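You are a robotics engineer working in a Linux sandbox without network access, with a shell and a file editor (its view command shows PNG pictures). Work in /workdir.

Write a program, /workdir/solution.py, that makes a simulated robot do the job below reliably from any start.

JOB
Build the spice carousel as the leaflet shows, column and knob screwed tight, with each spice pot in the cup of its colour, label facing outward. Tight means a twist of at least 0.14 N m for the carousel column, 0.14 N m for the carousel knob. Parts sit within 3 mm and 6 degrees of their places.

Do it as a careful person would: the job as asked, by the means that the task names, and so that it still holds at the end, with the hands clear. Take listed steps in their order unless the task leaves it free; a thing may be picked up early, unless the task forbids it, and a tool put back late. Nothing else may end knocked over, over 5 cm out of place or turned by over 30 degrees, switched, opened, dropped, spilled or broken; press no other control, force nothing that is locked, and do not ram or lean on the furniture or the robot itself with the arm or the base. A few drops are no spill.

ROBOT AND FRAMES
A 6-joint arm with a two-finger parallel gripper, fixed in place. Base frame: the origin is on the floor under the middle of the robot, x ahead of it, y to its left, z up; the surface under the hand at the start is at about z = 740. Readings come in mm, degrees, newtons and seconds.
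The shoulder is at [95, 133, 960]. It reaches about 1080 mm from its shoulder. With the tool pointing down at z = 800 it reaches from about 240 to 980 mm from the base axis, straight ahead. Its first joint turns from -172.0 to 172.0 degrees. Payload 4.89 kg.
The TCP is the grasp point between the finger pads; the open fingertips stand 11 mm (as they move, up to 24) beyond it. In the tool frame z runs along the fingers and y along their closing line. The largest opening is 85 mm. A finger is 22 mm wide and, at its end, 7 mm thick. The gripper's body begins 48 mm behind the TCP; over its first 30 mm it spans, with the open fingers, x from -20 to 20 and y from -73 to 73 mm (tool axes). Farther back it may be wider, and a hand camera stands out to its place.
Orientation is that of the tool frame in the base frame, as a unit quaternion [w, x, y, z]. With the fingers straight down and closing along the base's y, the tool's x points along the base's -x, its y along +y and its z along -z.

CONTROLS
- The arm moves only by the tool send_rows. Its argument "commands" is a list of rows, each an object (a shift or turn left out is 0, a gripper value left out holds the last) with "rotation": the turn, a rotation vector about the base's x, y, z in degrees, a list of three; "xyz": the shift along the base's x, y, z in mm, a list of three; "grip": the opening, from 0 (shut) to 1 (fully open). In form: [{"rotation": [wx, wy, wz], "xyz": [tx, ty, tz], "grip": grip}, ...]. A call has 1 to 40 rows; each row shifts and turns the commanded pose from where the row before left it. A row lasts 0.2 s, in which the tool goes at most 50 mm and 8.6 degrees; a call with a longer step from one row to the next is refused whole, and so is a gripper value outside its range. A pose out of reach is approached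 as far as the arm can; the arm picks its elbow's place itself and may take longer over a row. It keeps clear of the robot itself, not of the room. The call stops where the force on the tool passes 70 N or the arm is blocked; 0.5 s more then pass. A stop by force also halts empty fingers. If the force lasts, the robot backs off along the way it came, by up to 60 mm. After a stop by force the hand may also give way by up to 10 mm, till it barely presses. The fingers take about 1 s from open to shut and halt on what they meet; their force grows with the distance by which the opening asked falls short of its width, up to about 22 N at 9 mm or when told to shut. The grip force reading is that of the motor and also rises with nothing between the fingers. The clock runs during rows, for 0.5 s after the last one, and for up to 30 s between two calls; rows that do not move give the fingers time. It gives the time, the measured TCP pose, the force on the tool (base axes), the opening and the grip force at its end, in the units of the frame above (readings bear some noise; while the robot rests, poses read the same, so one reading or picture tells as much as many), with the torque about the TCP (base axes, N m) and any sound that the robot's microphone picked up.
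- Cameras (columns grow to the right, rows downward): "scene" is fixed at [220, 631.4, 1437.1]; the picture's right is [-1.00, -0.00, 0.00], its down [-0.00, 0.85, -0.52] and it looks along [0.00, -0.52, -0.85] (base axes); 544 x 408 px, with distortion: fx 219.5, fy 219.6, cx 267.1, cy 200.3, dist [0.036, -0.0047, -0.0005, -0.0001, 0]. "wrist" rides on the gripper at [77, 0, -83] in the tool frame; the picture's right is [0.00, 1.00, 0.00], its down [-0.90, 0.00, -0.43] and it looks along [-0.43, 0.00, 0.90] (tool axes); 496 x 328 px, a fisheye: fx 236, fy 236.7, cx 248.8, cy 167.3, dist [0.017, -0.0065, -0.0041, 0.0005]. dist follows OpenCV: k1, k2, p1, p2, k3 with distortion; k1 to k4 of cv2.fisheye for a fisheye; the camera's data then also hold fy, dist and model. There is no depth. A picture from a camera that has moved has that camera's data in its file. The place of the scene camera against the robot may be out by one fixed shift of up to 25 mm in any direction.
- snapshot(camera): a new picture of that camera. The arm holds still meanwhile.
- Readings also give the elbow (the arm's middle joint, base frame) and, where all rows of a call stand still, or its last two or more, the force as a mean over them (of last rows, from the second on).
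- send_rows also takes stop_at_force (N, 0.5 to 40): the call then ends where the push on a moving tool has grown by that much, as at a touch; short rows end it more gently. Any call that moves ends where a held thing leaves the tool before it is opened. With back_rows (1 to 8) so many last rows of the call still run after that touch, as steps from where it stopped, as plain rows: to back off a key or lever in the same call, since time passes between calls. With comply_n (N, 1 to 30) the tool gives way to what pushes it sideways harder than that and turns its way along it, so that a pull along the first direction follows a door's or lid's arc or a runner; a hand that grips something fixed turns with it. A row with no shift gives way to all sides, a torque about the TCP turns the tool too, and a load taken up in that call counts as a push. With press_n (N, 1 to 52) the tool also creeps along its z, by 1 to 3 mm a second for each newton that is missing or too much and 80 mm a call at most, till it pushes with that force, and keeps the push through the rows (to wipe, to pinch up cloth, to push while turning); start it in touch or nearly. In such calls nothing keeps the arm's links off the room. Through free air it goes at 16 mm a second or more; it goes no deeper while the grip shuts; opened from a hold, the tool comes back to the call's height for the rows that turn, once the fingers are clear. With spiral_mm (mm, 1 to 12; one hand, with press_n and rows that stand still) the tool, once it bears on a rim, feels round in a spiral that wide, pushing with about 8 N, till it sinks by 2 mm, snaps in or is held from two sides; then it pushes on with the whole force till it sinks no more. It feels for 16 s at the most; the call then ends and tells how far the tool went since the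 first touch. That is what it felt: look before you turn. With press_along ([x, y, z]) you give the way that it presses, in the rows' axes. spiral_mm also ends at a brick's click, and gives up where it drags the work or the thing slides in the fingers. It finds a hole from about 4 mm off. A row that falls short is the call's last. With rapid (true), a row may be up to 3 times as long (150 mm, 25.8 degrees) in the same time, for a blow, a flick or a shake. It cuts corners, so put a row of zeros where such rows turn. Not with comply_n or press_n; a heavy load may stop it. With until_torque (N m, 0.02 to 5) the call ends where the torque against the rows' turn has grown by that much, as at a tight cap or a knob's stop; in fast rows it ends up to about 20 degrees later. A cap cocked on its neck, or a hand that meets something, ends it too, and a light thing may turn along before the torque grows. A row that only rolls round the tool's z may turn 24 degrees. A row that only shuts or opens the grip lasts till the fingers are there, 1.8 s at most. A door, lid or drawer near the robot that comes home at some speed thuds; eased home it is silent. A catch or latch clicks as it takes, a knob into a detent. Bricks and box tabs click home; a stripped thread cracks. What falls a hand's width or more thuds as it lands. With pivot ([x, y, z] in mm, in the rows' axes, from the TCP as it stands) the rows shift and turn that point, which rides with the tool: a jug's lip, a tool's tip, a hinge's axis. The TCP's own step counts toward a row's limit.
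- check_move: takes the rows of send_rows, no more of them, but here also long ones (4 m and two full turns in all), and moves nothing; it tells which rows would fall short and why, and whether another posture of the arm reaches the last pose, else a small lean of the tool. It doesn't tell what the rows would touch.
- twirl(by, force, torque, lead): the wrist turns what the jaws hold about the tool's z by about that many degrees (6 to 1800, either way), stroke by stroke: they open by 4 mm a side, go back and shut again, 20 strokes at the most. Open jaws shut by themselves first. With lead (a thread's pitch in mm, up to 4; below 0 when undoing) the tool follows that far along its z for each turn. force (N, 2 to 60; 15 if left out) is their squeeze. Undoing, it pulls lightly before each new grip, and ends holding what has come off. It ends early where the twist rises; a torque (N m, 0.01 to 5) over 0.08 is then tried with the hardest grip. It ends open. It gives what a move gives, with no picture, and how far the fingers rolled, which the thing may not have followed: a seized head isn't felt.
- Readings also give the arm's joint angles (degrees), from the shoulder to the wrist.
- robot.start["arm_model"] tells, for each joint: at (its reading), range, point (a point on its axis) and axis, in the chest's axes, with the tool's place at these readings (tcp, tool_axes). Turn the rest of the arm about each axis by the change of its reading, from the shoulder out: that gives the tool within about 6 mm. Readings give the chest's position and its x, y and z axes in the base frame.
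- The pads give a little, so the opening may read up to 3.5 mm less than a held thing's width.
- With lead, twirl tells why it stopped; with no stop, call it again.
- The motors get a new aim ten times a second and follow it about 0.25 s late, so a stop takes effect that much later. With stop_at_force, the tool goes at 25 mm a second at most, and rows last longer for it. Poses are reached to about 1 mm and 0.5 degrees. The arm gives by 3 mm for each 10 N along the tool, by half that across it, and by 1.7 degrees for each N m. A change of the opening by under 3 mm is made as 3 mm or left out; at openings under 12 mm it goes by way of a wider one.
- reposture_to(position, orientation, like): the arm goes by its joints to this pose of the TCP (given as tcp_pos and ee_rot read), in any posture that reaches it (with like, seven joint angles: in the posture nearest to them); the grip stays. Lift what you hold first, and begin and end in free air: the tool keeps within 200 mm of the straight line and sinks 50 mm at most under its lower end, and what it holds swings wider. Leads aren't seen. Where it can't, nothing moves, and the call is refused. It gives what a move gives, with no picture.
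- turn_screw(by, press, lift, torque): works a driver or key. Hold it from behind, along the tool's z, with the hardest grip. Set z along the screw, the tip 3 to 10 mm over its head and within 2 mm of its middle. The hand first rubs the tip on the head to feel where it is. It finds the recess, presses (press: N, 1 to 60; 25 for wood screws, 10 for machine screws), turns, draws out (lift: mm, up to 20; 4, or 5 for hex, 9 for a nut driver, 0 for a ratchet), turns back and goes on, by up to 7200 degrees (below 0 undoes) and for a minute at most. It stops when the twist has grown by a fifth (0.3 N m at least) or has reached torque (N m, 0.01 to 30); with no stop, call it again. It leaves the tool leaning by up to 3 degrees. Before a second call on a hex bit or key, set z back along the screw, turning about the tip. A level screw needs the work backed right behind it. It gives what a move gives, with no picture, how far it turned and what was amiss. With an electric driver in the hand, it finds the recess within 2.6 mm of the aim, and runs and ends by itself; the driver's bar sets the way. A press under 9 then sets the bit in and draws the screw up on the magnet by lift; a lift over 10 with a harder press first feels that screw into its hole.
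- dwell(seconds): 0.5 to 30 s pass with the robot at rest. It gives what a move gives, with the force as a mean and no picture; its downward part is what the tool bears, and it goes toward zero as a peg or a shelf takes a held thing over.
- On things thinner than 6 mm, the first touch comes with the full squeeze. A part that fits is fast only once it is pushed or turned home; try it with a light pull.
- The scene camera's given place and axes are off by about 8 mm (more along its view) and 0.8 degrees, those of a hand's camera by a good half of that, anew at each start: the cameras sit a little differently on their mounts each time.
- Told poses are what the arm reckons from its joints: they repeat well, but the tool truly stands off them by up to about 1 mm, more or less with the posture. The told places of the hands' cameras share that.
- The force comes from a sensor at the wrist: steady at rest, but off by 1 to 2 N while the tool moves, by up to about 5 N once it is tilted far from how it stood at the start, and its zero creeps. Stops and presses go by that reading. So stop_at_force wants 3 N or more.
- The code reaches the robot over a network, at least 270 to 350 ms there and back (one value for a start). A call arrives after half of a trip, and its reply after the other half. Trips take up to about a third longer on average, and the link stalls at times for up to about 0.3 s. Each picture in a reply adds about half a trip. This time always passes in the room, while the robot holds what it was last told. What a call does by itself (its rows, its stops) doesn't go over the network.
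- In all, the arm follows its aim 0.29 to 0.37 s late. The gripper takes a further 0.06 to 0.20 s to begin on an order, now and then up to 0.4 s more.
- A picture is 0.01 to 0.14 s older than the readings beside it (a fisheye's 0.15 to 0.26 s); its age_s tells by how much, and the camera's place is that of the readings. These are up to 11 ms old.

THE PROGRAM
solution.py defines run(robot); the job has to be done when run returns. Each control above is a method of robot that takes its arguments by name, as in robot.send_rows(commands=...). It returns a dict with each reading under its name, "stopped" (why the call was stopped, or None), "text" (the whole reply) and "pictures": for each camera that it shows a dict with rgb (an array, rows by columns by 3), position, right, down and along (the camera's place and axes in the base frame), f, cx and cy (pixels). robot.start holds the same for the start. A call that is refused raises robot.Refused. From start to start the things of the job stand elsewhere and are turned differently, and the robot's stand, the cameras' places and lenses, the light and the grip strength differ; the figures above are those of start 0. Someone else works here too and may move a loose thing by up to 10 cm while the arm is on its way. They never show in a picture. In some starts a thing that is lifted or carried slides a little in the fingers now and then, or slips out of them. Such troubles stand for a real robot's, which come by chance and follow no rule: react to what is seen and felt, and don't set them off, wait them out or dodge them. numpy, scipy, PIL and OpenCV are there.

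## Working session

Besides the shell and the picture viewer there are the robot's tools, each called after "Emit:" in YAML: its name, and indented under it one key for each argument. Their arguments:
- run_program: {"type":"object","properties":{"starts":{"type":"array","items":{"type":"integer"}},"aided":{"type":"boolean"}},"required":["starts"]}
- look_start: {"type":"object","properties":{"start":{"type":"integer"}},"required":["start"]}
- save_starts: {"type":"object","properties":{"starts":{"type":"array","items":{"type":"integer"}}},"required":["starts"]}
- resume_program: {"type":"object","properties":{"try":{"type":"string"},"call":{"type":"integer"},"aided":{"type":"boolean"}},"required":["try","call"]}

Start 0 reads:
time: 0.0
tcp_pos: [495.5, 23.5, 1002.2]
ee_rot: [0.001, 0.0, 1.0, 0.001]
ft_force: [0.0, 0.0, 0.0]
ft_torque: [0.0, 0.0, 0.0]
width: 85.2
grasp_force: 0.1
joint angles: [-14.9, -7.1, 0.0, 117.6, 110.6, 89.9, -14.9]
elbow: [11.0, 20.0, 1382.1]
chest position: [-0.2, 0.1, 960.1]
chest axes: [[1.0, 0.0, 0.0], [0.0, 1.0, 0.0], [0.0, 0.0, 1.0]]
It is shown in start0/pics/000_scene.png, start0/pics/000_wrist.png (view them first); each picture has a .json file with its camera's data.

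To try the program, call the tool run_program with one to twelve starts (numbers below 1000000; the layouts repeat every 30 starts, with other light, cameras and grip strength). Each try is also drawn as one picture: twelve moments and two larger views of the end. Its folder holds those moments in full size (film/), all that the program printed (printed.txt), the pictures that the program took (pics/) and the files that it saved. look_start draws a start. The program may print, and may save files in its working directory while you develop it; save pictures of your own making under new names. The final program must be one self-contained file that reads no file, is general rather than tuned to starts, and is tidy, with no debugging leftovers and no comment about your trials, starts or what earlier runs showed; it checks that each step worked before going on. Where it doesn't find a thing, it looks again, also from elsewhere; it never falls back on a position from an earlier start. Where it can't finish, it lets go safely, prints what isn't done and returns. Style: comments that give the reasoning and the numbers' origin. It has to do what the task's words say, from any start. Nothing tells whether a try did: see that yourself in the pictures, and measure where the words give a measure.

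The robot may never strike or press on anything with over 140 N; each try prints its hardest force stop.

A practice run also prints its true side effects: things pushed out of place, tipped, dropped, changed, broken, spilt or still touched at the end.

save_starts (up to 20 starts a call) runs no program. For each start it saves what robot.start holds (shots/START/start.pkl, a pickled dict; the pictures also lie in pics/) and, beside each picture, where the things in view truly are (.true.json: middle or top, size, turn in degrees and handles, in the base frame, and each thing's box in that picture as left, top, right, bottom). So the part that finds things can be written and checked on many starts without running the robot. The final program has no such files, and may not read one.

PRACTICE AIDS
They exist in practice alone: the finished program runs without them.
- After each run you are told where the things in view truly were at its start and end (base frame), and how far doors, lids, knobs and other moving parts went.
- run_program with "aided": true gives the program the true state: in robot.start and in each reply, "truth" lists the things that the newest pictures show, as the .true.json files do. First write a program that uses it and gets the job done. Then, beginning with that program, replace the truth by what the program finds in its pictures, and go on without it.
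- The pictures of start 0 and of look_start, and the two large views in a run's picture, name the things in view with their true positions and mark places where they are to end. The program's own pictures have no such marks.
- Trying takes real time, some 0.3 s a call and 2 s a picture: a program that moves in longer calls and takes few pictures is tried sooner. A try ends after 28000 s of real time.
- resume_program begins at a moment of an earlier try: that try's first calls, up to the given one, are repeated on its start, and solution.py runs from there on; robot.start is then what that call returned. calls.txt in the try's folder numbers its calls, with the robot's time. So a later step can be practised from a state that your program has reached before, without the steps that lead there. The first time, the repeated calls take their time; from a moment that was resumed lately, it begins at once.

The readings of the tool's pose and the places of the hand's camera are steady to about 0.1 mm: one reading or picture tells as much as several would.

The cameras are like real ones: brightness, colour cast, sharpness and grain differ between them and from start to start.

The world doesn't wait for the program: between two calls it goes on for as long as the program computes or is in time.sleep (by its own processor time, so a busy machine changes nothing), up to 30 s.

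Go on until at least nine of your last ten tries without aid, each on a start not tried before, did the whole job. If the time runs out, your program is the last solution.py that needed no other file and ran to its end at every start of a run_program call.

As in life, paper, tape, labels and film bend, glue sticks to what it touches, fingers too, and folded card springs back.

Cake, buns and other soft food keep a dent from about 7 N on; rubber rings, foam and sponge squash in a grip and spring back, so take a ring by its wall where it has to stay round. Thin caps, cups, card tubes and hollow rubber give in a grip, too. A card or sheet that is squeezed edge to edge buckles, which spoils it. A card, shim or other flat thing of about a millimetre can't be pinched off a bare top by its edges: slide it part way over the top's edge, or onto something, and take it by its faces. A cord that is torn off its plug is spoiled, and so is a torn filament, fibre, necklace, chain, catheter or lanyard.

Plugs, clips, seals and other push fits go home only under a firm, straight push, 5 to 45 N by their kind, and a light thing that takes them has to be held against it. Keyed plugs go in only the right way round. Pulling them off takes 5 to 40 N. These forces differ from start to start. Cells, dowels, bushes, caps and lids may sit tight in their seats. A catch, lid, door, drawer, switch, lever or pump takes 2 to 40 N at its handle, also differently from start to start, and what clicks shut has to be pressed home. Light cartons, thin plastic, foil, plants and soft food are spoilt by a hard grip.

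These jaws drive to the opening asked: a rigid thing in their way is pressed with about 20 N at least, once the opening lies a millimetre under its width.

```bash
cd /workdir; ls -laR . | head -50; cat start0/pics/*.json; nproc; free -g; python3 -c "import cv2, scipy, numpy; print(cv2.__version__, scipy.__version__, numpy.__version__)"
```

```text
.:
total 16
drwxr-xr-x  4 agent agent 4096 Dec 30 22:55 .
drwxr-xr-x 22 root  root  4096 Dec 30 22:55 ..
drwxr-xr-x  2 agent agent 4096 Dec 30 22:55 pics
drwxr-xr-x  3 agent agent 4096 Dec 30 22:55 start0

./pics:
total 8
drwxr-xr-x 2 agent agent 4096 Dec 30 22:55 .
drwxr-xr-x 4 agent agent 4096 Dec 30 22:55 ..

./start0:
total 12
drwxr-xr-x 3 agent agent 4096 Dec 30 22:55 .
drwxr-xr-x 4 agent agent 4096 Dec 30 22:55 ..
drwxr-xr-x 2 agent agent 4096 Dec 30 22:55 pics

./start0/pics:
total 592
drwxr-xr-x 2 agent agent   4096 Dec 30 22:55 .
drwxr-xr-x 3 agent agent   4096 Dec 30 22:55 ..
-rw-r--r-- 1 agent agent    271 Jan  1  1970 000_scene.json
-rw-r--r-- 1 agent agent 347346 Jan  1  1970 000_scene.png
-rw-r--r-- 1 agent agent    268 Jan  1  1970 000_wrist.json
-rw-r--r-- 1 agent agent 240224 Jan  1  1970 000_wrist.png
{"position": [220.0, 631.4, 1437.1], "right": [-1.0, -0.0044, 0.0], "down": [-0.0038, 0.8523, -0.523], "along": [0.0023, -0.523, -0.8523], "f": 219.5, "cx": 267.1, "cy": 200.3, "fy": 219.6, "dist": [0.036, -0.0047, -0.0005, -0.0001, 0], "model": "radial", "age_s": 0.051}{"position": [417.8, 21.7, 1085.5], "right": [-0.0028, 1.0, 0.0015], "down": [0.9021, 0.0019, 0.4315], "along": [0.4315, 0.0025, -0.9021], "f": 236.0, "cx": 248.8, "cy": 167.3, "fy": 236.7, "dist": [0.017, -0.0065, -0.0041, 0.0005], "model": "fisheye", "age_s": 0.211}2
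               total        used        free      shared  buff/cache   available
Mem:               3           0           3           0           0           3
Swap:              0           0           0
4.12.0 1.16.1 2.3.5
```

View /workdir/start0/pics/000_scene.png

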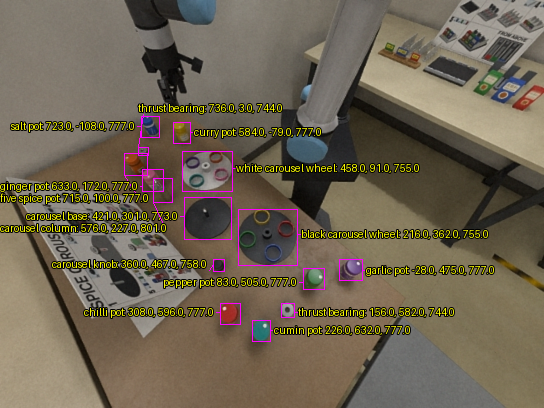

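View /workdir/start0/pics/000_wrist.png

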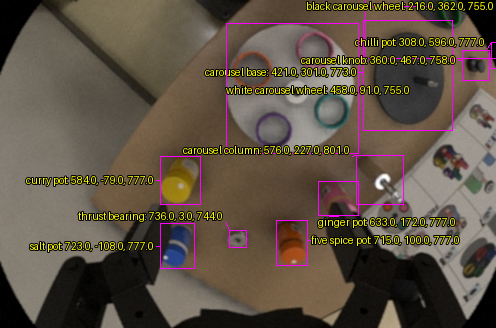

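Emit:
save_starts:
  starts: [0,1,2,3,4,5,6,7,8,9,10,11,12,13,14,15,16,17,18,19]

```text
shots/0: start.pkl, pics/000_scene.true.json, pics/000_wrist.true.json
shots/1: start.pkl, pics/000_scene.true.json, pics/000_wrist.true.json
shots/2: start.pkl, pics/000_scene.true.json, pics/000_wrist.true.json
shots/3: start.pkl, pics/000_scene.true.json, pics/000_wrist.true.json
shots/4: start.pkl, pics/000_scene.true.json, pics/000_wrist.true.json
shots/5: start.pkl, pics/000_scene.true.json, pics/000_wrist.true.json
shots/6: start.pkl, pics/000_scene.true.json, pics/000_wrist.true.json
shots/7: start.pkl, pics/000_scene.true.json, pics/000_wrist.true.json
shots/8: start.pkl, pics/000_scene.true.json, pics/000_wrist.true.json
shots/9: start.pkl, pics/000_scene.true.json, pics/000_wrist.true.json
shots/10: start.pkl, pics/000_scene.true.json, pics/000_wrist.true.json
shots/11: start.pkl, pics/000_scene.true.json, pics/000_wrist.true.json
shots/12: start.pkl, pics/000_scene.true.json, pics/000_wrist.true.json
shots/13: start.pkl, pics/000_scene.true.json, pics/000_wrist.true.json
shots/14: start.pkl, pics/000_scene.true.json, pics/000_wrist.true.json
shots/15: start.pkl, pics/000_scene.true.json, pics/000_wrist.true.json
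shots/16: start.pkl, pics/000_scene.true.json, pics/000_wrist.true.json
shots/17: start.pkl, pics/000_scene.true.json, pics/000_wrist.true.json
shots/18: start.pkl, pics/000_scene.true.json, pics/000_wrist.true.json
shots/19: start.pkl, pics/000_scene.true.json, pics/000_wrist.true.json
```

Emit:
look_start:
  start: 1

```text
time: 0.0
tcp_pos: [498.9, 264.2, 1055.8]
ee_rot: [0.0, 0.0, 1.0, 0.0]
ft_force: [0.0, 0.0, 0.0]
ft_torque: [0.0, 0.0, 0.0]
width: 85.2
grasp_force: 0.1
joint angles: [15.9, 1.7, 0.0, 101.1, 102.8, 90.0, 15.9]
elbow: [70.0, 10.0, 1385.0]
chest position: [0.2, 0.0, 959.8]
chest axes: [[1.0, 0.0, 0.0], [0.0, 1.0, 0.0], [0.0, 0.0, 1.0]]
pictures: runs/002_start1/pics/000_scene.png, runs/002_start1/pics/000_wrist.png
```

```bash
cd /workdir; cat shots/0/pics/000_scene.true.json; echo; ls shots/0 shots/0/pics; python3 -c "
import pickle
d=pickle.load(open('shots/0/start.pkl','rb'))
for k,v in d.items():
    if k!='pictures': print(k,':',v)
for k,v in d['pictures'].items():
    print(k,{a:(b if a!='rgb' else b.shape) for a,b in v.items()})
"
```

```text
{"time_s": 0.0, "things": [{"name": "carousel base", "centre": [421.0, 301.0, 773.0], "size": [160.0, 160.0, 66.0], "yaw": -45.0, "tilt": 0, "foot_top_z": [740.0, 806.0], "box": [184, 197, 231, 239]}, {"name": "thrust bearing", "centre": [156.0, 582.0, 744.0], "size": [36.0, 34.0, 9.0], "yaw": -158.0, "tilt": 0, "foot_top_z": [740.0, 749.0], "box": [281, 303, 294, 317]}, {"name": "black carousel wheel", "centre": [216.0, 362.0, 755.0], "size": [194.0, 194.0, 30.0], "yaw": -72.0, "tilt": 0, "foot_top_z": [740.0, 770.0], "box": [238, 209, 297, 265]}, {"name": "chilli pot", "centre": [308.0, 596.0, 777.0], "size": [44.0, 44.0, 74.0], "yaw": 51.0, "tilt": 0, "foot_top_z": [740.0, 814.0], "box": [220, 303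, 240, 324]}, {"name": "curry pot", "centre": [584.0, -79.0, 777.0], "size": [44.0, 44.0, 74.0], "yaw": -144.0, "tilt": 0, "foot_top_z": [740.0, 814.0], "box": [173, 122, 190, 143]}, {"name": "pepper pot", "centre": [83.0, 505.0, 777.0], "size": [44.0, 44.0, 74.0], "yaw": -100.0, "tilt": 0, "foot_top_z": [740.0, 814.0], "box": [303, 268, 324, 289]}, {"name": "salt pot", "centre": [723.0, -108.0, 777.0], "size": [44.0, 44.0, 74.0], "yaw": -9.0, "tilt": 0, "foot_top_z": [740.0, 814.0], "box": [141, 116, 159, 137]}, {"name": "thrust bearing", "centre": [736.0, 3.0, 744.0], "size": [36.0, 34.0, 9.0], "yaw": 130.0, "tilt": 0, "foot_top_z": [740.0, 749.0], "box": [138, 147, 148, 155]}, {"name": "white carousel wheel", "centre": [458.0, 91.0, 755.0], "size": [194.0, 194.0, 30.0], "yaw": -25.0, "tilt": 0, "foot_top_z": [740.0, 770.0], "box": [182, 151, 232, 191]}, {"name": "five spice pot", "centre": [715.0, 100.0, 777.0], "size": [44.0, 44.0, 74.0], "yaw": 100.0, "tilt": 0, "foot_top_z": [740.0, 814.0], "box": [124, 153, 147, 175]}, {"name": "garlic pot", "centre": [-28.0, 475.0, 777.0], "size": [44.0, 44.0, 74.0], "yaw": -55.0, "tilt": 0, "foot_top_z": [740.0, 814.0], "box": [339, 259, 362, 280]}, {"name": "cumin pot", "centre": [226.0, 632.0, 777.0], "size": [44.0, 44.0, 74.0], "yaw": -45.0, "tilt": 0, "foot_top_z": [740.0, 814.0], "box": [252, 320, 270, 341]}, {"name": "ginger pot", "centre": [633.0, 172.0, 777.0], "size": [44.0, 44.0, 74.0], "yaw": -158.0, "tilt": 0, "foot_top_z": [740.0, 814.0], "box": [142, 169, 163, 191]}, {"name": "carousel column", "centre": [576.0, 227.0, 801.0], "size": [26.0, 26.0, 123.0], "yaw": -23.0, "tilt": 0, "foot_top_z": [740.0, 863.0], "box": [153, 178, 172, 202]}, {"name": "carousel knob", "centre": [360.0, 467.0, 758.0], "size": [30.0, 30.0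, 36.0], "yaw": -84.0, "tilt": 0, "foot_top_z": [740.0, 776.0], "box": [213, 259, 224, 271]}]}
shots/0:
pics
start.pkl

shots/0/pics:
000_scene.json
000_scene.png
000_scene.true.json
000_wrist.json
000_wrist.png
000_wrist.true.json
stopped : None
text : time: 0.0
tcp_pos: [495.5, 23.5, 1002.2]
ee_rot: [0.001, 0.0, 1.0, 0.001]
ft_force: [0.0, 0.0, 0.0]
ft_torque: [0.0, 0.0, 0.0]
width: 85.2
grasp_force: 0.1
joint angles: [-14.9, -7.1, 0.0, 117.6, 110.6, 89.9, -14.9]
elbow: [11.0, 20.0, 1382.1]
chest position: [-0.2, 0.1, 960.1]
chest axes: [[1.0, 0.0, 0.0], [0.0, 1.0, 0.0], [0.0, 0.0, 1.0]]
time : 0.0
tcp_pos : [495.5, 23.5, 1002.2]
ee_rot : [0.001, 0.0, 1.0, 0.001]
ft_force : [0.0, 0.0, 0.0]
ft_torque : [0.0, 0.0, 0.0]
width : 85.2
grasp_force : 0.1
joint angles : [-14.9, -7.1, 0.0, 117.6, 110.6, 89.9, -14.9]
elbow : [11.0, 20.0, 1382.1]
chest position : [-0.2, 0.1, 960.1]
chest axes : [[1.0, 0.0, 0.0], [0.0, 1.0, 0.0], [0.0, 0.0, 1.0]]
arm_model : {'at': [-14.86, -7.06, 0.0, 117.64, 110.61, 89.92, -14.9], 'range': [[-170.0, 170.0], [-95.0, 112.0], [0.0, 0.0], [2.0, 164.0], [-66.0, 273.0], [-170.0, 170.0], [-175.0, 175.0]], 'point': [[60.0, 0.0, 0.0], [95.4, 133.4, 0.0], [95.4, 133.4, 0.0], [11.3, 20.2, 421.8], [366.0, -73.9, 284.0], [398.6, 48.8, 284.0], [495.4, 23.3, 184.0]], 'axis': [[0.0, 0.0, 1.0], [0.2564, 0.9666, 0.0], [0.0, 0.0, 0.0], [0.2564, 0.9666, 0.0], [-0.2564, -0.9666, 0.0], [-0.9666, 0.2564, -0.0006], [0.0009, 0.0013, -1.0]], 'slides': [False, False, False, False, False, False, False], 'tcp': [495.5, 23.5, 42.0], 'tool_axes': [[-1.0, -0.0007, -0.0009], [-0.0007, 1.0, 0.0013], [0.0009, 0.0013, -1.0]]}
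scene {'position': array([ 220. ,  631.4, 1437.1]), 'right': array([-1.    , -0.0044,  0.    ]), 'down': array([-0.0038,  0.8523, -0.523 ]), 'along': array([ 0.0023, -0.523 , -0.8523]), 'f': 219.5, 'cx': 267.1, 'cy': 200.3, 'fy': 219.6, 'dist': array([ 0.036 , -0.0047, -0.0005, -0.0001,  0.    ]), 'model': 'radial', 'age_s': 0.051, 'rgb': (408, 544, 3)}
wrist {'position': array([ 417.8,   21.7, 1085.5]), 'right': array([-0.0028,  1.    ,  0.0015]), 'down': array([0.9021, 0.0019, 0.4315]), 'along': array([ 0.4315,  0.0025, -0.9021]), 'f': 236.0, 'cx': 248.8, 'cy': 167.3, 'fy': 236.7, 'dist': array([ 0.017 , -0.0065, -0.0041,  0.0005]), 'model': 'fisheye', 'age_s': 0.211, 'rgb': (328, 496, 3)}
```

View /workdir/runs/002_start1/pics/000_scene.png

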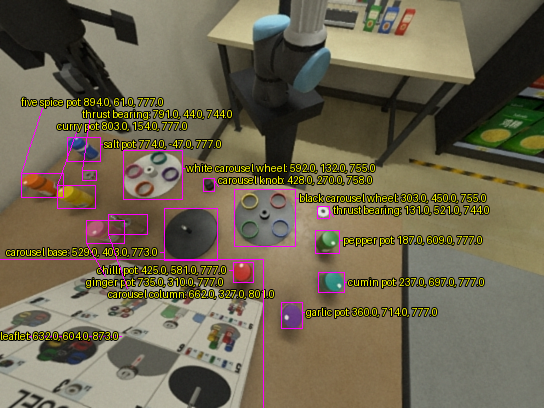

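```bash
cd /workdir; mkdir -p v; cat > mont.py <<'E'
import sys, cv2, numpy as np
def mont(files, out, cols=2, s=1.0):
    ims=[cv2.imread(f) if isinstance(f,str) else f for f in files]
    ims=[cv2.resize(i,None,fx=s,fy=s,interpolation=cv2.INTER_CUBIC) for i in ims]
    h=max(i.shape[0] for i in ims); w=max(i.shape[1] for i in ims)
    rows=(len(ims)+cols-1)//cols
    M=np.zeros((rows*h,cols*w,3),np.uint8)
    for k,i in enumerate(ims):
        M[k//cols*h:k//cols*h+i.shape[0], k%cols*w:k%cols*w+i.shape[1]]=i
    cv2.imwrite(out,M)
if __name__=='__main__':
    mont(sys.argv[4:],sys.argv[1],int(sys.argv[2]),float(sys.argv[3]))
E
python3 mont.py v/a.png 3 1 shots/{0,1,2,3,4,5,6,7,8}/pics/000_scene.png
python3 mont.py v/b.png 3 1 shots/{0,1,2,3,4,5,6,7,8}/pics/000_wrist.png
python3 - <<'E'
import json,pickle
for s in range(20):
    t=json.load(open(f'/workdir/shots/{s}/pics/000_scene.true.json'))['things']
    d=pickle.load(open(f'/workdir/shots/{s}/start.pkl','rb'))
    print(s,d['tcp_pos'],d['pictures']['scene']['position'],d['pictures']['scene']['f'],d['pictures']['scene']['rgb'].shape,d['pictures']['wrist']['f'],d['pictures']['wrist']['rgb'].shape,d['pictures']['wrist']['model'],len(t))
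    print('   ',[(x['name'],x['centre'],x['size'],x['yaw'],x['tilt']) for x in t if 'pot' not in x['name'] and 'carousel' not in x['name'] and 'bearing' not in x['name']])
E
```

```text
0 [495.5, 23.5, 1002.2] [ 220.   631.4 1437.1] 219.5 (408, 544, 3) 236.0 (328, 496, 3) fisheye 15
    []
1 [498.9, 264.2, 1055.8] [ 393.2  636.1 1275.5] 179.0 (408, 544, 3) 236.0 (328, 496, 3) fisheye 16
    [('leaflet', [632.0, 604.0, 873.0], [420.0, 193.0, 265.0], -40.0, 0)]
2 [369.9, 489.5, 1055.5] [ 224.2 -468.4 1291.8] 251.6 (408, 544, 3) 236.0 (328, 496, 3) fisheye 16
    [('leaflet', [666.0, 540.0, 873.0], [420.0, 193.0, 265.0], -48.0, 0)]
3 [119.3, 632.7, 1019.8] [ 396.9  645.5 1432.3] 265.4 (408, 544, 3) 236.0 (328, 496, 3) fisheye 15
    []
4 [288.9, 434.6, 1012.6] [ 391.8  638.5 1274.8] 197.7 (408, 544, 3) 236.0 (328, 496, 3) fisheye 15
    []
5 [286.8, 444.8, 1076.5] [ 398.3  639.3 1433.6] 244.4 (408, 544, 3) 236.0 (328, 496, 3) fisheye 16
    [('leaflet', [556.0, 588.0, 873.0], [420.0, 193.0, 265.0], -46.0, 0)]
6 [565.6, 159.5, 989.1] [  65.5  644.8 1435.9] 210.9 (408, 544, 3) 236.0 (328, 496, 3) fisheye 15
    []
7 [323.8, 524.4, 1062.4] [ 232.5 -470.4 1452.5] 212.5 (408, 544, 3) 236.0 (328, 496, 3) fisheye 16
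    [('leaflet', [602.0, 547.0, 873.0], [420.0, 193.0, 265.0], -51.0, 0)]
8 [316.9, 338.1, 1032.8] [ 217.8  634.1 1435.7] 179.0 (408, 544, 3) 236.0 (328, 496, 3) fisheye 15
    []
9 [554.8, 78.6, 1044.6] [ 234.2  496.1 1435.1] 183.6 (408, 544, 3) 236.0 (328, 496, 3) fisheye 16
    [('leaflet', [711.0, 423.0, 873.0], [420.0, 193.0, 265.0], -49.0, 0)]
10 [432.0, 471.6, 1035.6] [  60.5  504.1 1273.7] 179.0 (408, 544, 3) 236.0 (328, 496, 3) fisheye 16
    [('leaflet', [621.0, 626.0, 873.0], [420.0, 193.0, 265.0], -40.0, 0)]
11 [390.7, 272.1, 1067.6] [ 396.8  636.6 1434.6] 264.9 (408, 544, 3) 236.0 (328, 496, 3) fisheye 16
    [('leaflet', [583.0, 549.0, 873.0], [420.0, 193.0, 265.0], -43.0, 0)]
12 [643.8, -49.9, 1061.4] [  63.4  487.7 1436.9] 188.4 (408, 544, 3) 236.0 (328, 496, 3) fisheye 15
    []
13 [285.5, 402.1, 1023.8] [ 226.8 -465.5 1302.5] 206.9 (408, 544, 3) 236.0 (328, 496, 3) fisheye 15
    []
14 [499.5, 78.6, 1078.4] [ 238.2  498.1 1437. ] 184.3 (408, 544, 3) 236.0 (328, 496, 3) fisheye 15
    []
15 [547.7, -12.6, 989.6] [  67.9  649.5 1276.7] 179.0 (408, 544, 3) 236.0 (328, 496, 3) fisheye 15
    []
16 [565.6, 112.5, 1056.0] [ 225.4  633.9 1436.2] 210.5 (408, 544, 3) 236.0 (328, 496, 3) fisheye 16
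    [('leaflet', [700.0, 423.0, 873.0], [420.0, 193.0, 265.0], -49.0, 0)]
17 [538.3, -25.9, 983.7] [ 230.1  639.  1435.1] 198.1 (408, 544, 3) 236.0 (328, 496, 3) fisheye 15
    []
18 [262.5, 437.4, 1004.3] [  70.7 -476.7 1450.4] 255.4 (408, 544, 3) 236.0 (328, 496, 3) fisheye 15
    []
19 [212.5, 447.3, 1009.8] [ 231.5  644.  1274.3] 191.7 (408, 544, 3) 236.0 (328, 496, 3) fisheye 15
    []
```

View /workdir/v/a.png

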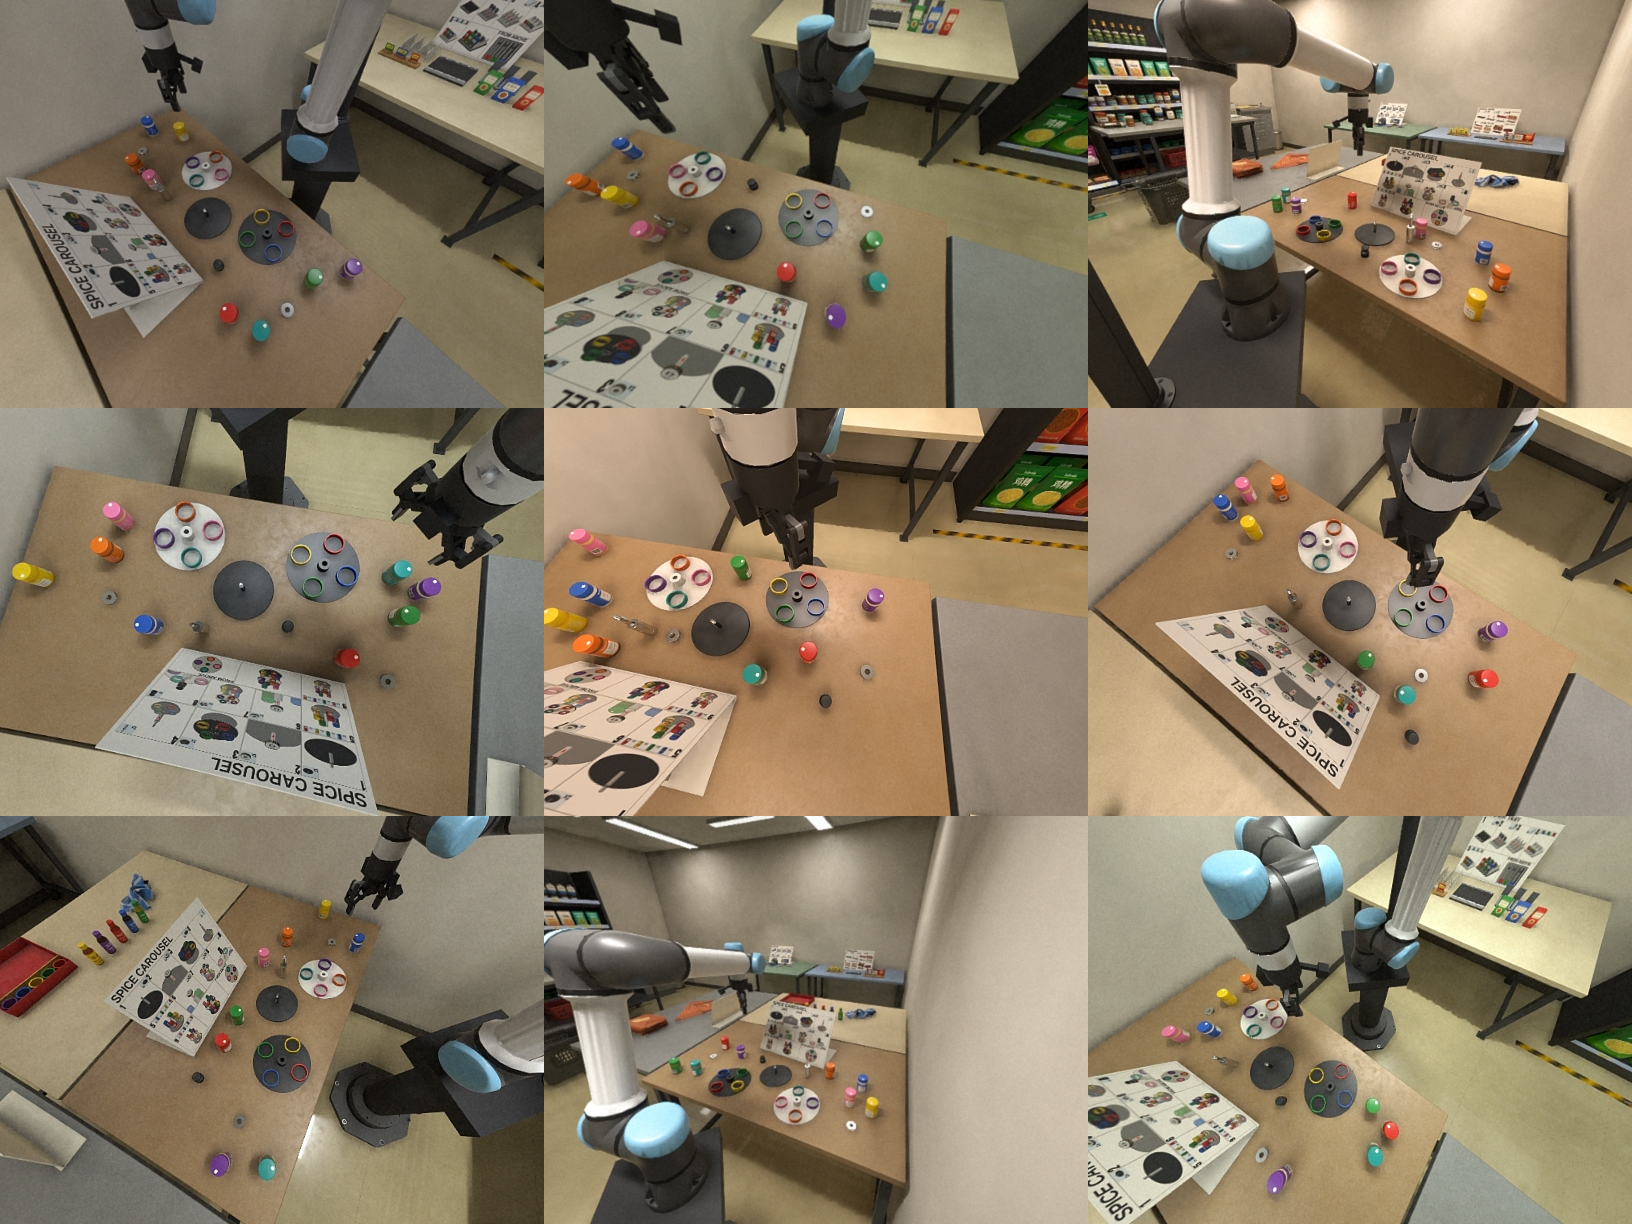

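Emit:
save_starts:
  starts: [20,21,22,23,24,25,26,27,28,29]

```text
shots/20: start.pkl, pics/000_scene.true.json, pics/000_wrist.true.json
shots/21: start.pkl, pics/000_scene.true.json, pics/000_wrist.true.json
shots/22: start.pkl, pics/000_scene.true.json, pics/000_wrist.true.json
shots/23: start.pkl, pics/000_scene.true.json, pics/000_wrist.true.json
shots/24: start.pkl, pics/000_scene.true.json, pics/000_wrist.true.json
shots/25: start.pkl, pics/000_scene.true.json, pics/000_wrist.true.json
shots/26: start.pkl, pics/000_scene.true.json, pics/000_wrist.true.json
shots/27: start.pkl, pics/000_scene.true.json, pics/000_wrist.true.json
shots/28: start.pkl, pics/000_scene.true.json, pics/000_wrist.true.json
shots/29: start.pkl, pics/000_scene.true.json, pics/000_wrist.true.json
```

```bash
cd /workdir; python3 -c "import matplotlib; print(matplotlib.__version__)"; pip list 2>/dev/null | head -50; which gcc g++ cc
```

```text
Traceback (most recent call last):
  File "<string>", line 1, in <module>
    import matplotlib; print(matplotlib.__version__)
    ^^^^^^^^^^^^^^^^^
ModuleNotFoundError: No module named 'matplotlib'
which: no gcc in (/usr/local/sbin:/usr/local/bin:/usr/sbin:/usr/bin:/sbin:/bin)
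which: no g++ in (/usr/local/sbin:/usr/local/bin:/usr/sbin:/usr/bin:/sbin:/bin)
which: no cc in (/usr/local/sbin:/usr/local/bin:/usr/sbin:/usr/bin:/sbin:/bin)
```

```bash
cd /workdir; cat > lay.py <<'E'
import json,pickle,cv2,numpy as np
from mont import mont
ims=[]
col={'chilli':(0,0,255),'curry':(0,220,220),'pepper':(0,160,0),'salt':(255,0,0),'five':(0,128,255),'garlic':(160,0,160),'cumin':(160,160,0),'ginger':(200,130,255)}
for s in range(30):
    t=json.load(open(f'/workdir/shots/{s}/pics/000_scene.true.json'))['things']
    t2=json.load(open(f'/workdir/shots/{s}/pics/000_wrist.true.json'))['things']
    d=pickle.load(open(f'/workdir/shots/{s}/start.pkl','rb'))
    im=np.full((330,330,3),255,np.uint8)
    k=0.25
    P=lambda x,y:(int(250-y*k),int(280-x*k))
    cv2.circle(im,P(60,0),20,(0,0,0),1)
    for x in t+t2:
        c=x['centre'];n=x['name']
        if n=='leaflet':
            b=cv2.boxPoints(((c[0],c[1]),(420,193),x['yaw']))
            cv2.polylines(im,[np.array([P(*p) for p in b])],True,(0,0,0))
        else:
            cc=col.get(n.split()[0],(90,90,90))
            cv2.circle(im,P(c[0],c[1]),int(x['size'][0]/2*k),cc,-1 if 'pot' in n else 1)
            if 'pot' not in n: cv2.putText(im,n.split()[-1][:2] if 'wheel' not in n else n[0],P(c[0],c[1]),0,0.4,(0,0,255))
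    cv2.drawMarker(im,P(*d['tcp_pos'][:2]),(0,0,0),0,8)
    cv2.putText(im,str(s),(5,20),0,0.6,(0,0,0))
    ims.append(im)
    g={x['name']:x for x in t}
    b=np.array(g['carousel base']['centre'][:2])
    print(s,len(t),b,g['carousel base']['foot_top_z'], 'bw',(g['black carousel wheel']['centre'][:2]-b),'ww',g['white carousel wheel']['centre'][:2]-b, set((x['name'].split()[-1],tuple(x['size']),x['tilt']) for x in t) if s in (0,1,22) else '')
    p=np.array([x['centre'][:2] for x in t if x['name']!='leaflet']); r=np.array([x['size'][0]/2 for x in t if x['name']!='leaflet'])
    D=np.linalg.norm(p[:,None]-p[None],axis=2)-r[:,None]-r[None]+np.eye(len(p))*1e4
    print('    mingap',D.min().round(),'rmax',np.linalg.norm(p-[60,0],axis=1).max().round(),'rmin',np.linalg.norm(p-[60,0],axis=1).min().round(), d['pictures']['scene']['position'], d['chest position'])
mont(ims,'v/a.png',6)
E
python3 lay.py
```

```text
0 15 [421. 301.] [740.0, 806.0] bw [-205.   61.] ww [  37. -210.] {('column', (26.0, 26.0, 123.0), 0), ('bearing', (36.0, 34.0, 9.0), 0), ('knob', (30.0, 30.0, 36.0), 0), ('pot', (44.0, 44.0, 74.0), 0), ('wheel', (194.0, 194.0, 30.0), 0), ('base', (160.0, 160.0, 66.0), 0)}
    mingap 36.0 rmax 676.0 rmin 394.0 [ 220.   631.4 1437.1] [-0.2, 0.1, 960.1]
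1 16 [529. 403.] [740.0, 806.0] bw [-226.   47.] ww [  63. -271.] {('column', (26.0, 26.0, 123.0), 0), ('bearing', (36.0, 34.0, 9.0), 0), ('knob', (30.0, 30.0, 36.0), 0), ('pot', (44.0, 44.0, 74.0), 0), ('wheel', (194.0, 194.0, 30.0), 0), ('leaflet', (420.0, 193.0, 265.0), 0), ('base', (160.0, 160.0, 66.0), 0)}
    mingap 40.0 rmax 836.0 rmin 456.0 [ 393.2  636.1 1275.5] [0.2, 0.0, 959.8]
2 16 [421. 371.] [740.0, 806.0] bw [-217.   72.] ww [  63. -239.] 
    mingap 29.0 rmax 730.0 rmin 389.0 [ 224.2 -468.4 1291.8] [-0.1, -0.0, 960.1]
3 15 [385. 477.] [740.0, 806.0] bw [-209.   68.] ww [  38. -210.] 
    mingap 32.0 rmax 887.0 rmin 451.0 [ 396.9  645.5 1432.3] [0.1, 0.1, 960.1]
4 15 [491. 371.] [740.0, 806.0] bw [-229.   46.] ww [  38. -210.] 
    mingap 30.0 rmax 759.0 rmin 386.0 [ 391.8  638.5 1274.8] [-0.0, -0.0, 959.9]
5 16 [385. 407.] [740.0, 806.0] bw [-210.   37.] ww [  38. -210.] 
    mingap 33.0 rmax 810.0 rmin 413.0 [ 398.3  639.3 1433.6] [0.0, 0.1, 960.0]
6 15 [456. 477.] [740.0, 806.0] bw [-218.   62.] ww [  52. -215.] 
    mingap 40.0 rmax 836.0 rmin 519.0 [  65.5  644.8 1435.9] [0.0, 0.2, 959.9]
7 16 [421. 371.] [740.0, 806.0] bw [-211.   49.] ww [  37. -210.] 
    mingap 36.0 rmax 747.0 rmin 429.0 [ 232.5 -470.4 1452.5] [0.1, -0.0, 959.8]
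8 15 [491. 442.] [740.0, 806.0] bw [-214.  100.] ww [  52. -218.] 
    mingap 35.0 rmax 848.0 rmin 532.0 [ 217.8  634.1 1435.7] [0.0, -0.0, 960.1]
9 16 [481. 307.] [740.0, 806.0] bw [-257.   39.] ww [  57. -257.] 
    mingap 33.0 rmax 811.0 rmin 383.0 [ 234.2  496.1 1435.1] [0.0, 0.0, 960.0]
10 16 [416. 476.] [740.0, 806.0] bw [-268.   38.] ww [  44. -248.] 
    mingap 45.0 rmax 790.0 rmin 460.0 [  60.5  504.1 1273.7] [-0.0, 0.0, 960.0]
11 16 [385. 336.] [740.0, 806.0] bw [-210.   37.] ww [  38. -210.] 
    mingap 31.0 rmax 750.0 rmin 342.0 [ 396.8  636.6 1434.6] [0.1, -0.0, 959.9]
12 15 [491. 301.] [740.0, 806.0] bw [-232.   62.] ww [  38. -210.] 
    mingap 36.0 rmax 739.0 rmin 414.0 [  63.4  487.7 1436.9] [0.0, 0.2, 960.2]
13 15 [491. 442.] [740.0, 806.0] bw [-215.   32.] ww [  38. -210.] 
    mingap 36.0 rmax 810.0 rmin 521.0 [ 226.8 -465.5 1302.5] [0.1, -0.1, 960.0]
14 15 [527. 336.] [740.0, 806.0] bw [-212.   55.] ww [  37. -210.] 
    mingap 30.0 rmax 832.0 rmin 456.0 [ 238.2  498.1 1437. ] [0.2, 0.0, 960.2]
15 15 [385. 477.] [740.0, 806.0] bw [-229.   67.] ww [  46. -219.] 
    mingap 36.0 rmax 881.0 rmin 452.0 [  67.9  649.5 1276.7] [0.1, 0.1, 960.0]
16 16 [456. 336.] [740.0, 806.0] bw [-208.   47.] ww [  42. -224.] 
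    mingap 36.0 rmax 726.0 rmin 427.0 [ 225.4  633.9 1436.2] [0.1, -0.2, 960.1]
17 15 [562. 442.] [740.0, 806.0] bw [-210.   37.] ww [  45. -223.] 
    mingap 36.0 rmax 877.0 rmin 486.0 [ 230.1  639.  1435.1] [0.1, 0.0, 960.0]
18 15 [456. 477.] [740.0, 806.0] bw [-248.   67.] ww [  53. -229.] 
    mingap 32.0 rmax 868.0 rmin 513.0 [  70.7 -476.7 1450.4] [0.1, 0.1, 960.1]
19 15 [491. 371.] [740.0, 806.0] bw [-210.   38.] ww [  38. -210.] 
    mingap 32.0 rmax 821.0 rmin 465.0 [ 231.5  644.  1274.3] [0.1, -0.0, 960.0]
20 15 [562. 442.] [740.0, 806.0] bw [-210.   37.] ww [  38. -216.] 
    mingap 36.0 rmax 932.0 rmin 561.0 [ 223.1  638.7 1433.8] [0.1, 0.1, 960.0]
21 15 [456. 477.] [740.0, 806.0] bw [-241.   71.] ww [  87. -293.] 
    mingap 44.0 rmax 897.0 rmin 517.0 [  70.4  644.3 1278.9] [-0.0, -0.2, 960.1]
22 15 [456. 407.] [740.0, 806.0] bw [-233.   49.] ww [  38. -210.] {('column', (26.0, 26.0, 123.0), 0), ('bearing', (36.0, 34.0, 9.0), 0), ('knob', (30.0, 30.0, 36.0), 0), ('pot', (44.0, 44.0, 74.0), 0), ('wheel', (194.0, 194.0, 30.0), 0), ('base', (160.0, 160.0, 66.0), 0)}
    mingap 36.0 rmax 823.0 rmin 477.0 [ 408.2  640.3 1434.3] [-0.0, 0.0, 959.9]
23 15 [491. 442.] [740.0, 806.0] bw [-210.   37.] ww [  38. -210.] 
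    mingap 35.0 rmax 876.0 rmin 523.0 [ 234.8  641.5 1436.2] [-0.1, -0.2, 960.0]
24 16 [421. 442.] [740.0, 806.0] bw [-210.   37.] ww [  55. -232.] 
    mingap 32.0 rmax 793.0 rmin 466.0 [ 228.4  643.8 1273.4] [0.2, 0.1, 960.2]
25 15 [527. 407.] [740.0, 806.0] bw [-220.   43.] ww [  64. -270.] 
    mingap 39.0 rmax 863.0 rmin 483.0 [ 235.5 -478.  1444.3] [0.1, -0.1, 960.0]
26 15 [421. 513.] [740.0, 806.0] bw [-209.   68.] ww [  37. -210.] 
    mingap 29.0 rmax 936.0 rmin 500.0 [ 229.3  651.3 1433.1] [0.0, 0.0, 960.1]
27 15 [456. 477.] [740.0, 806.0] bw [-217.   67.] ww [  36. -214.] 
    mingap 31.0 rmax 831.0 rmin 470.0 [ 389.8  641.5 1434.4] [0.1, -0.0, 960.2]
28 15 [562. 371.] [740.0, 806.0] bw [-220.   40.] ww [  60. -243.] 
    mingap 36.0 rmax 901.0 rmin 498.0 [ 403.4  494.5 1432.5] [-0.1, 0.0, 960.1]
29 15 [421. 371.] [740.0, 806.0] bw [-231.   59.] ww [  49. -228.] 
    mingap 25.0 rmax 723.0 rmin 434.0 [  66.8  637.9 1438.6] [0.0, -0.0, 960.0]
```

View /workdir/v/a.png

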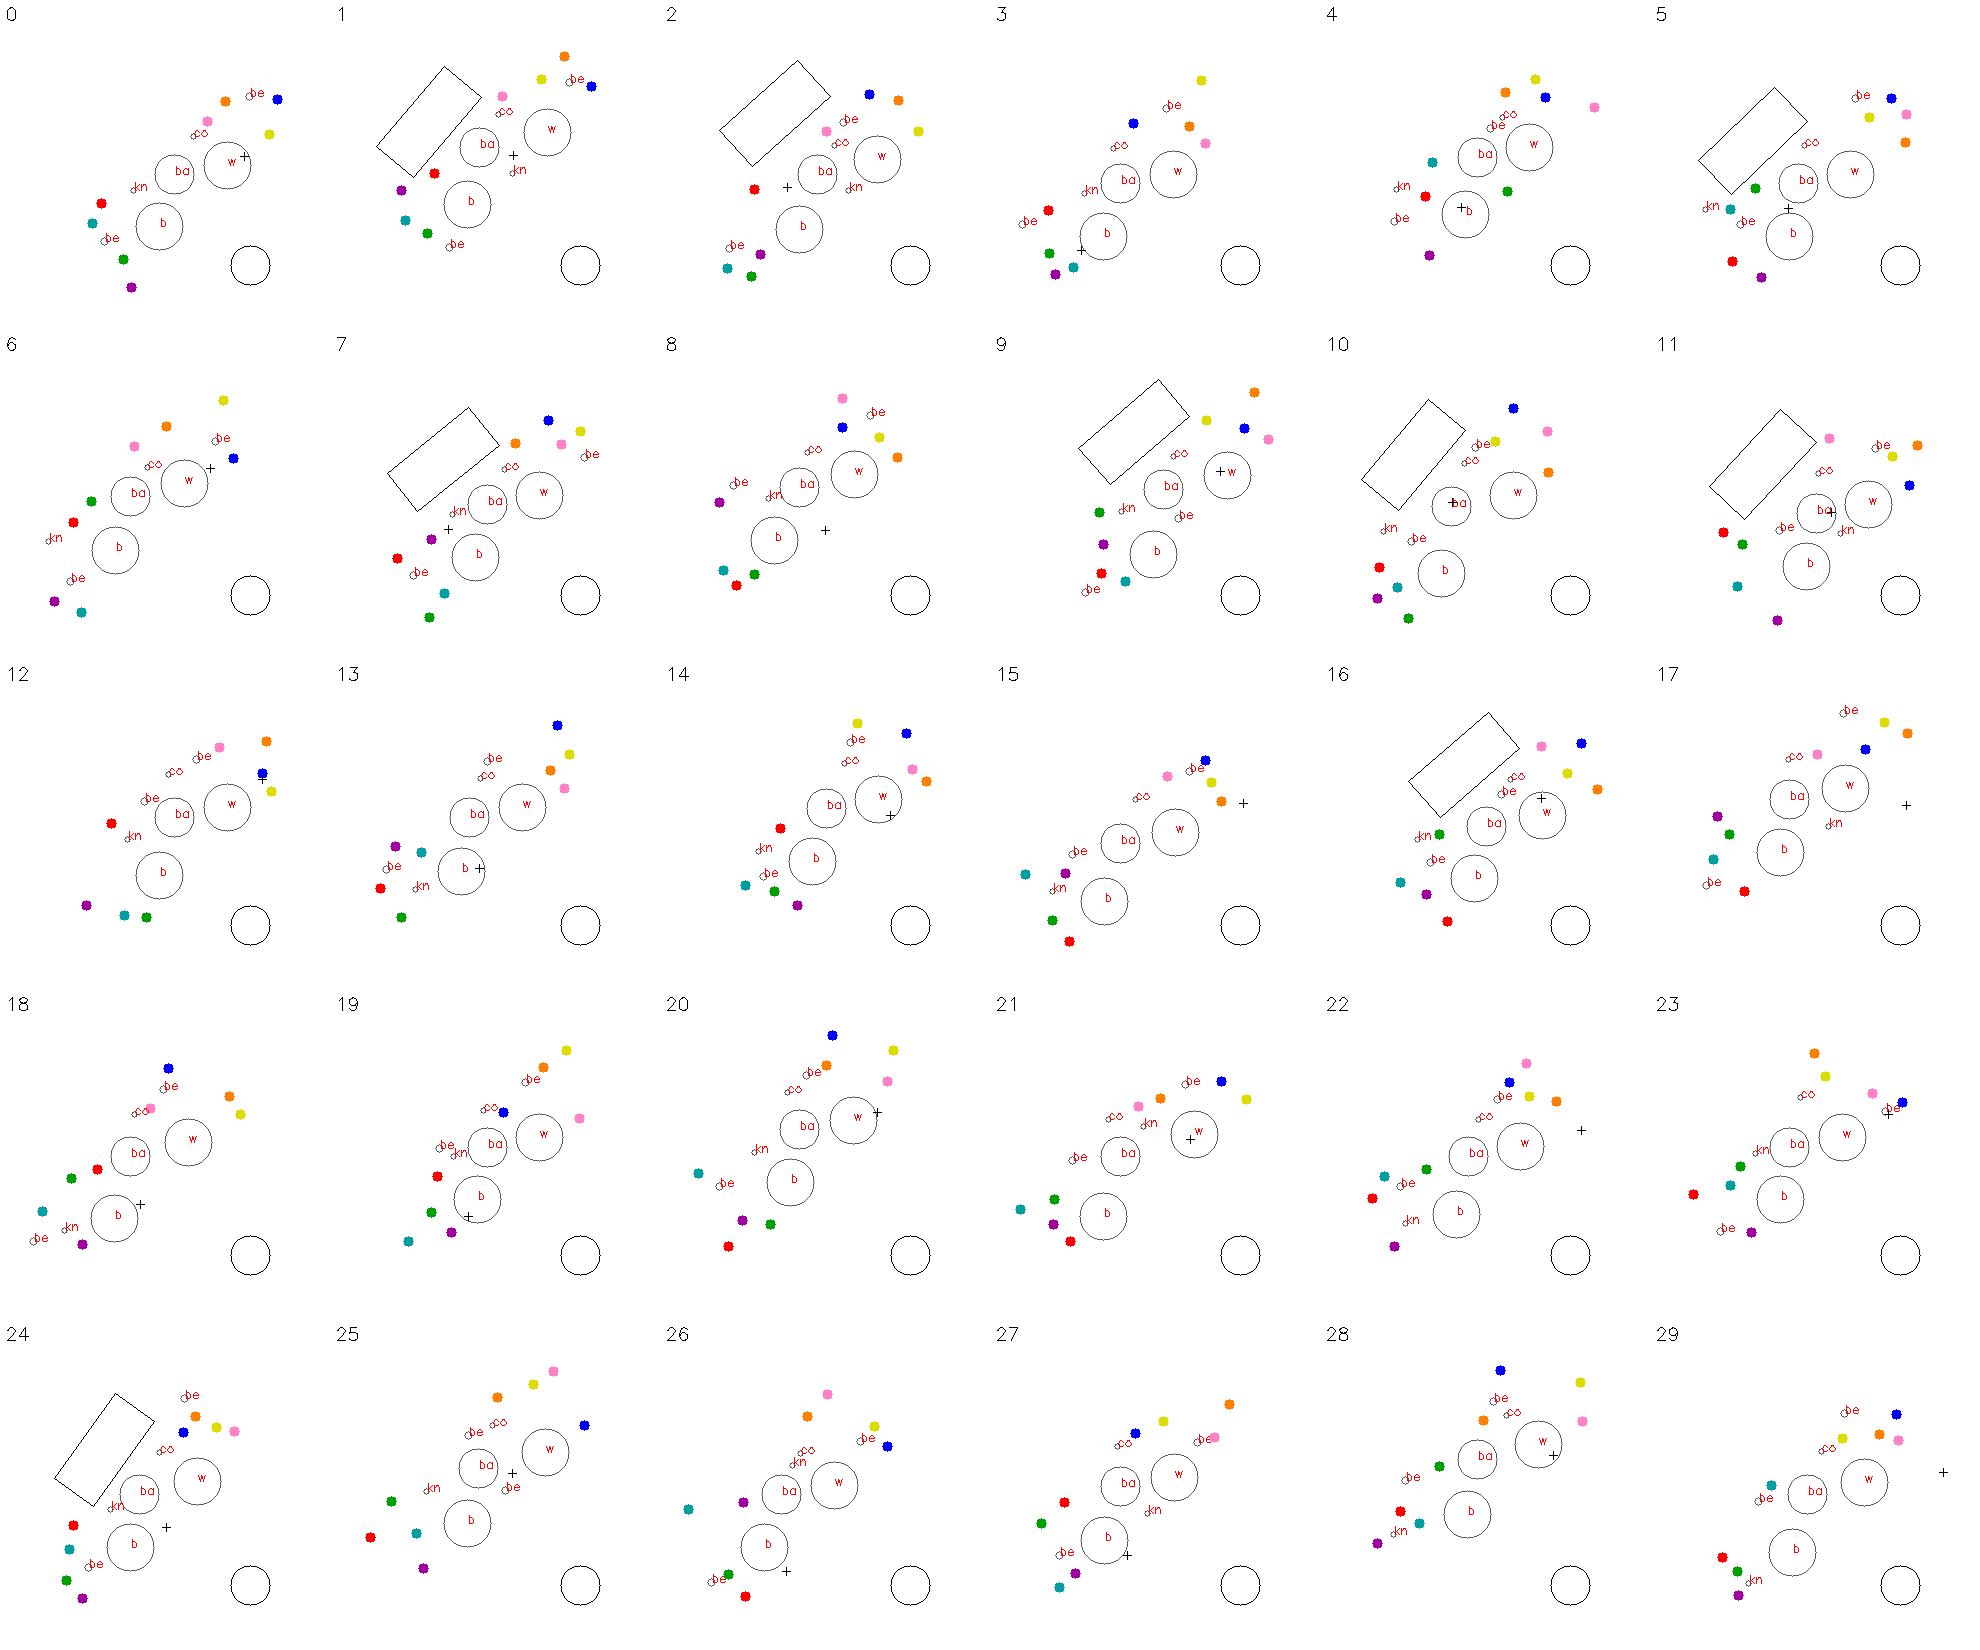

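```bash
cd /workdir; cat > lib0.py <<'E'
import numpy as np, cv2, json, pickle, math
from scipy.spatial.transform import Rotation as Rot
def qR(q): return Rot.from_quat([q[1],q[2],q[3],q[0]]).as_matrix()
def Rz(a): return Rot.from_euler('z',a,degrees=True).as_matrix()
DOWN=np.diag([-1.,1,-1])
def ori(yaw,pitch=0):
    # pitch>0: fingers lean forward (away from the camera's side)
    return Rz(yaw)@Rot.from_euler('y',-pitch,degrees=True).as_matrix()@DOWN
CAM=np.array([77.,0,-83])
class Arm:
    def __init__(s,robot):
        s.r=robot; s.last=robot.start; s.p=np.array(s.last['tcp_pos'],float); s.R=qR(s.last['ee_rot']); s.n=0; s.log=[]
    def took(s,r):
        s.last=r; return r
    def sync(s):
        s.p=np.array(s.last['tcp_pos'],float); s.R=qR(s.last['ee_rot'])
    def go(s,p=None,R=None,grip=None,step=45,rstep=8,**kw):
        p=s.p if p is None else np.array(p,float); R=s.R if R is None else R
        d=p-s.p; w=Rot.from_matrix(R@s.R.T).as_rotvec(degrees=True)
        n=max(1,math.ceil(np.linalg.norm(d)/step),math.ceil(np.linalg.norm(w)/rstep))
        row={'xyz':list(map(float,d/n)),'rotation':list(map(float,w/n))}
        if grip is not None: row['grip']=grip
        while n>0:
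            r=s.took(s.r.send_rows(commands=[row]*min(n,40),**kw)); n-=40
            if r['stopped']: break
        if r['stopped']: print('STOP',r['stopped']); s.sync()
        else: s.p=p; s.R=R
        return r
    def snap(s,tag='',cam='wrist'):
        r=s.r.snapshot(camera=cam); s.n+=1
        pickle.dump({k:v for k,v in r.items()},open(f'snap_{s.n:03d}_{tag}.pkl','wb'))
        return r
E
cat lib0.py > solution.py; cat >> solution.py <<'E'
def run(robot):
    a=Arm(robot)
    T={t['name']:t for t in robot.start['truth']}
    print(robot.start['truth'])
    L=T['leaflet']; c=np.array(L['centre']); yaw=L['yaw']+90
    f=np.array([math.cos(math.radians(yaw)),math.sin(math.radians(yaw)),0]); l=np.array([-f[1],f[0],0])
    n=-f*math.cos(math.radians(27))+np.array([0,0,math.sin(math.radians(27))])
    up=f*math.sin(math.radians(27))+np.array([0,0,math.cos(math.radians(27))])
    c=c-f*25
    R=ori(yaw,30)
    r=a.go([a.p[0],a.p[1],1100]); print(r['text']); print(r.keys())
    cam=c+n*290+[0,0,20]
    r=a.go(cam-R@CAM,R); print(r['text'])
    r=a.snap('leaf'); print(r['text'])
    for v,us in ((80,(-140,-50,50,140)),(-20,(140,50,-50,-140))):
        for u in us:
            cam=c+n*165+up*v+l*u
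            r=a.go(cam-R@CAM,R); print(r['tcp_pos'],a.p)
            a.snap('leaf')
E
```

```text
(no output)
```

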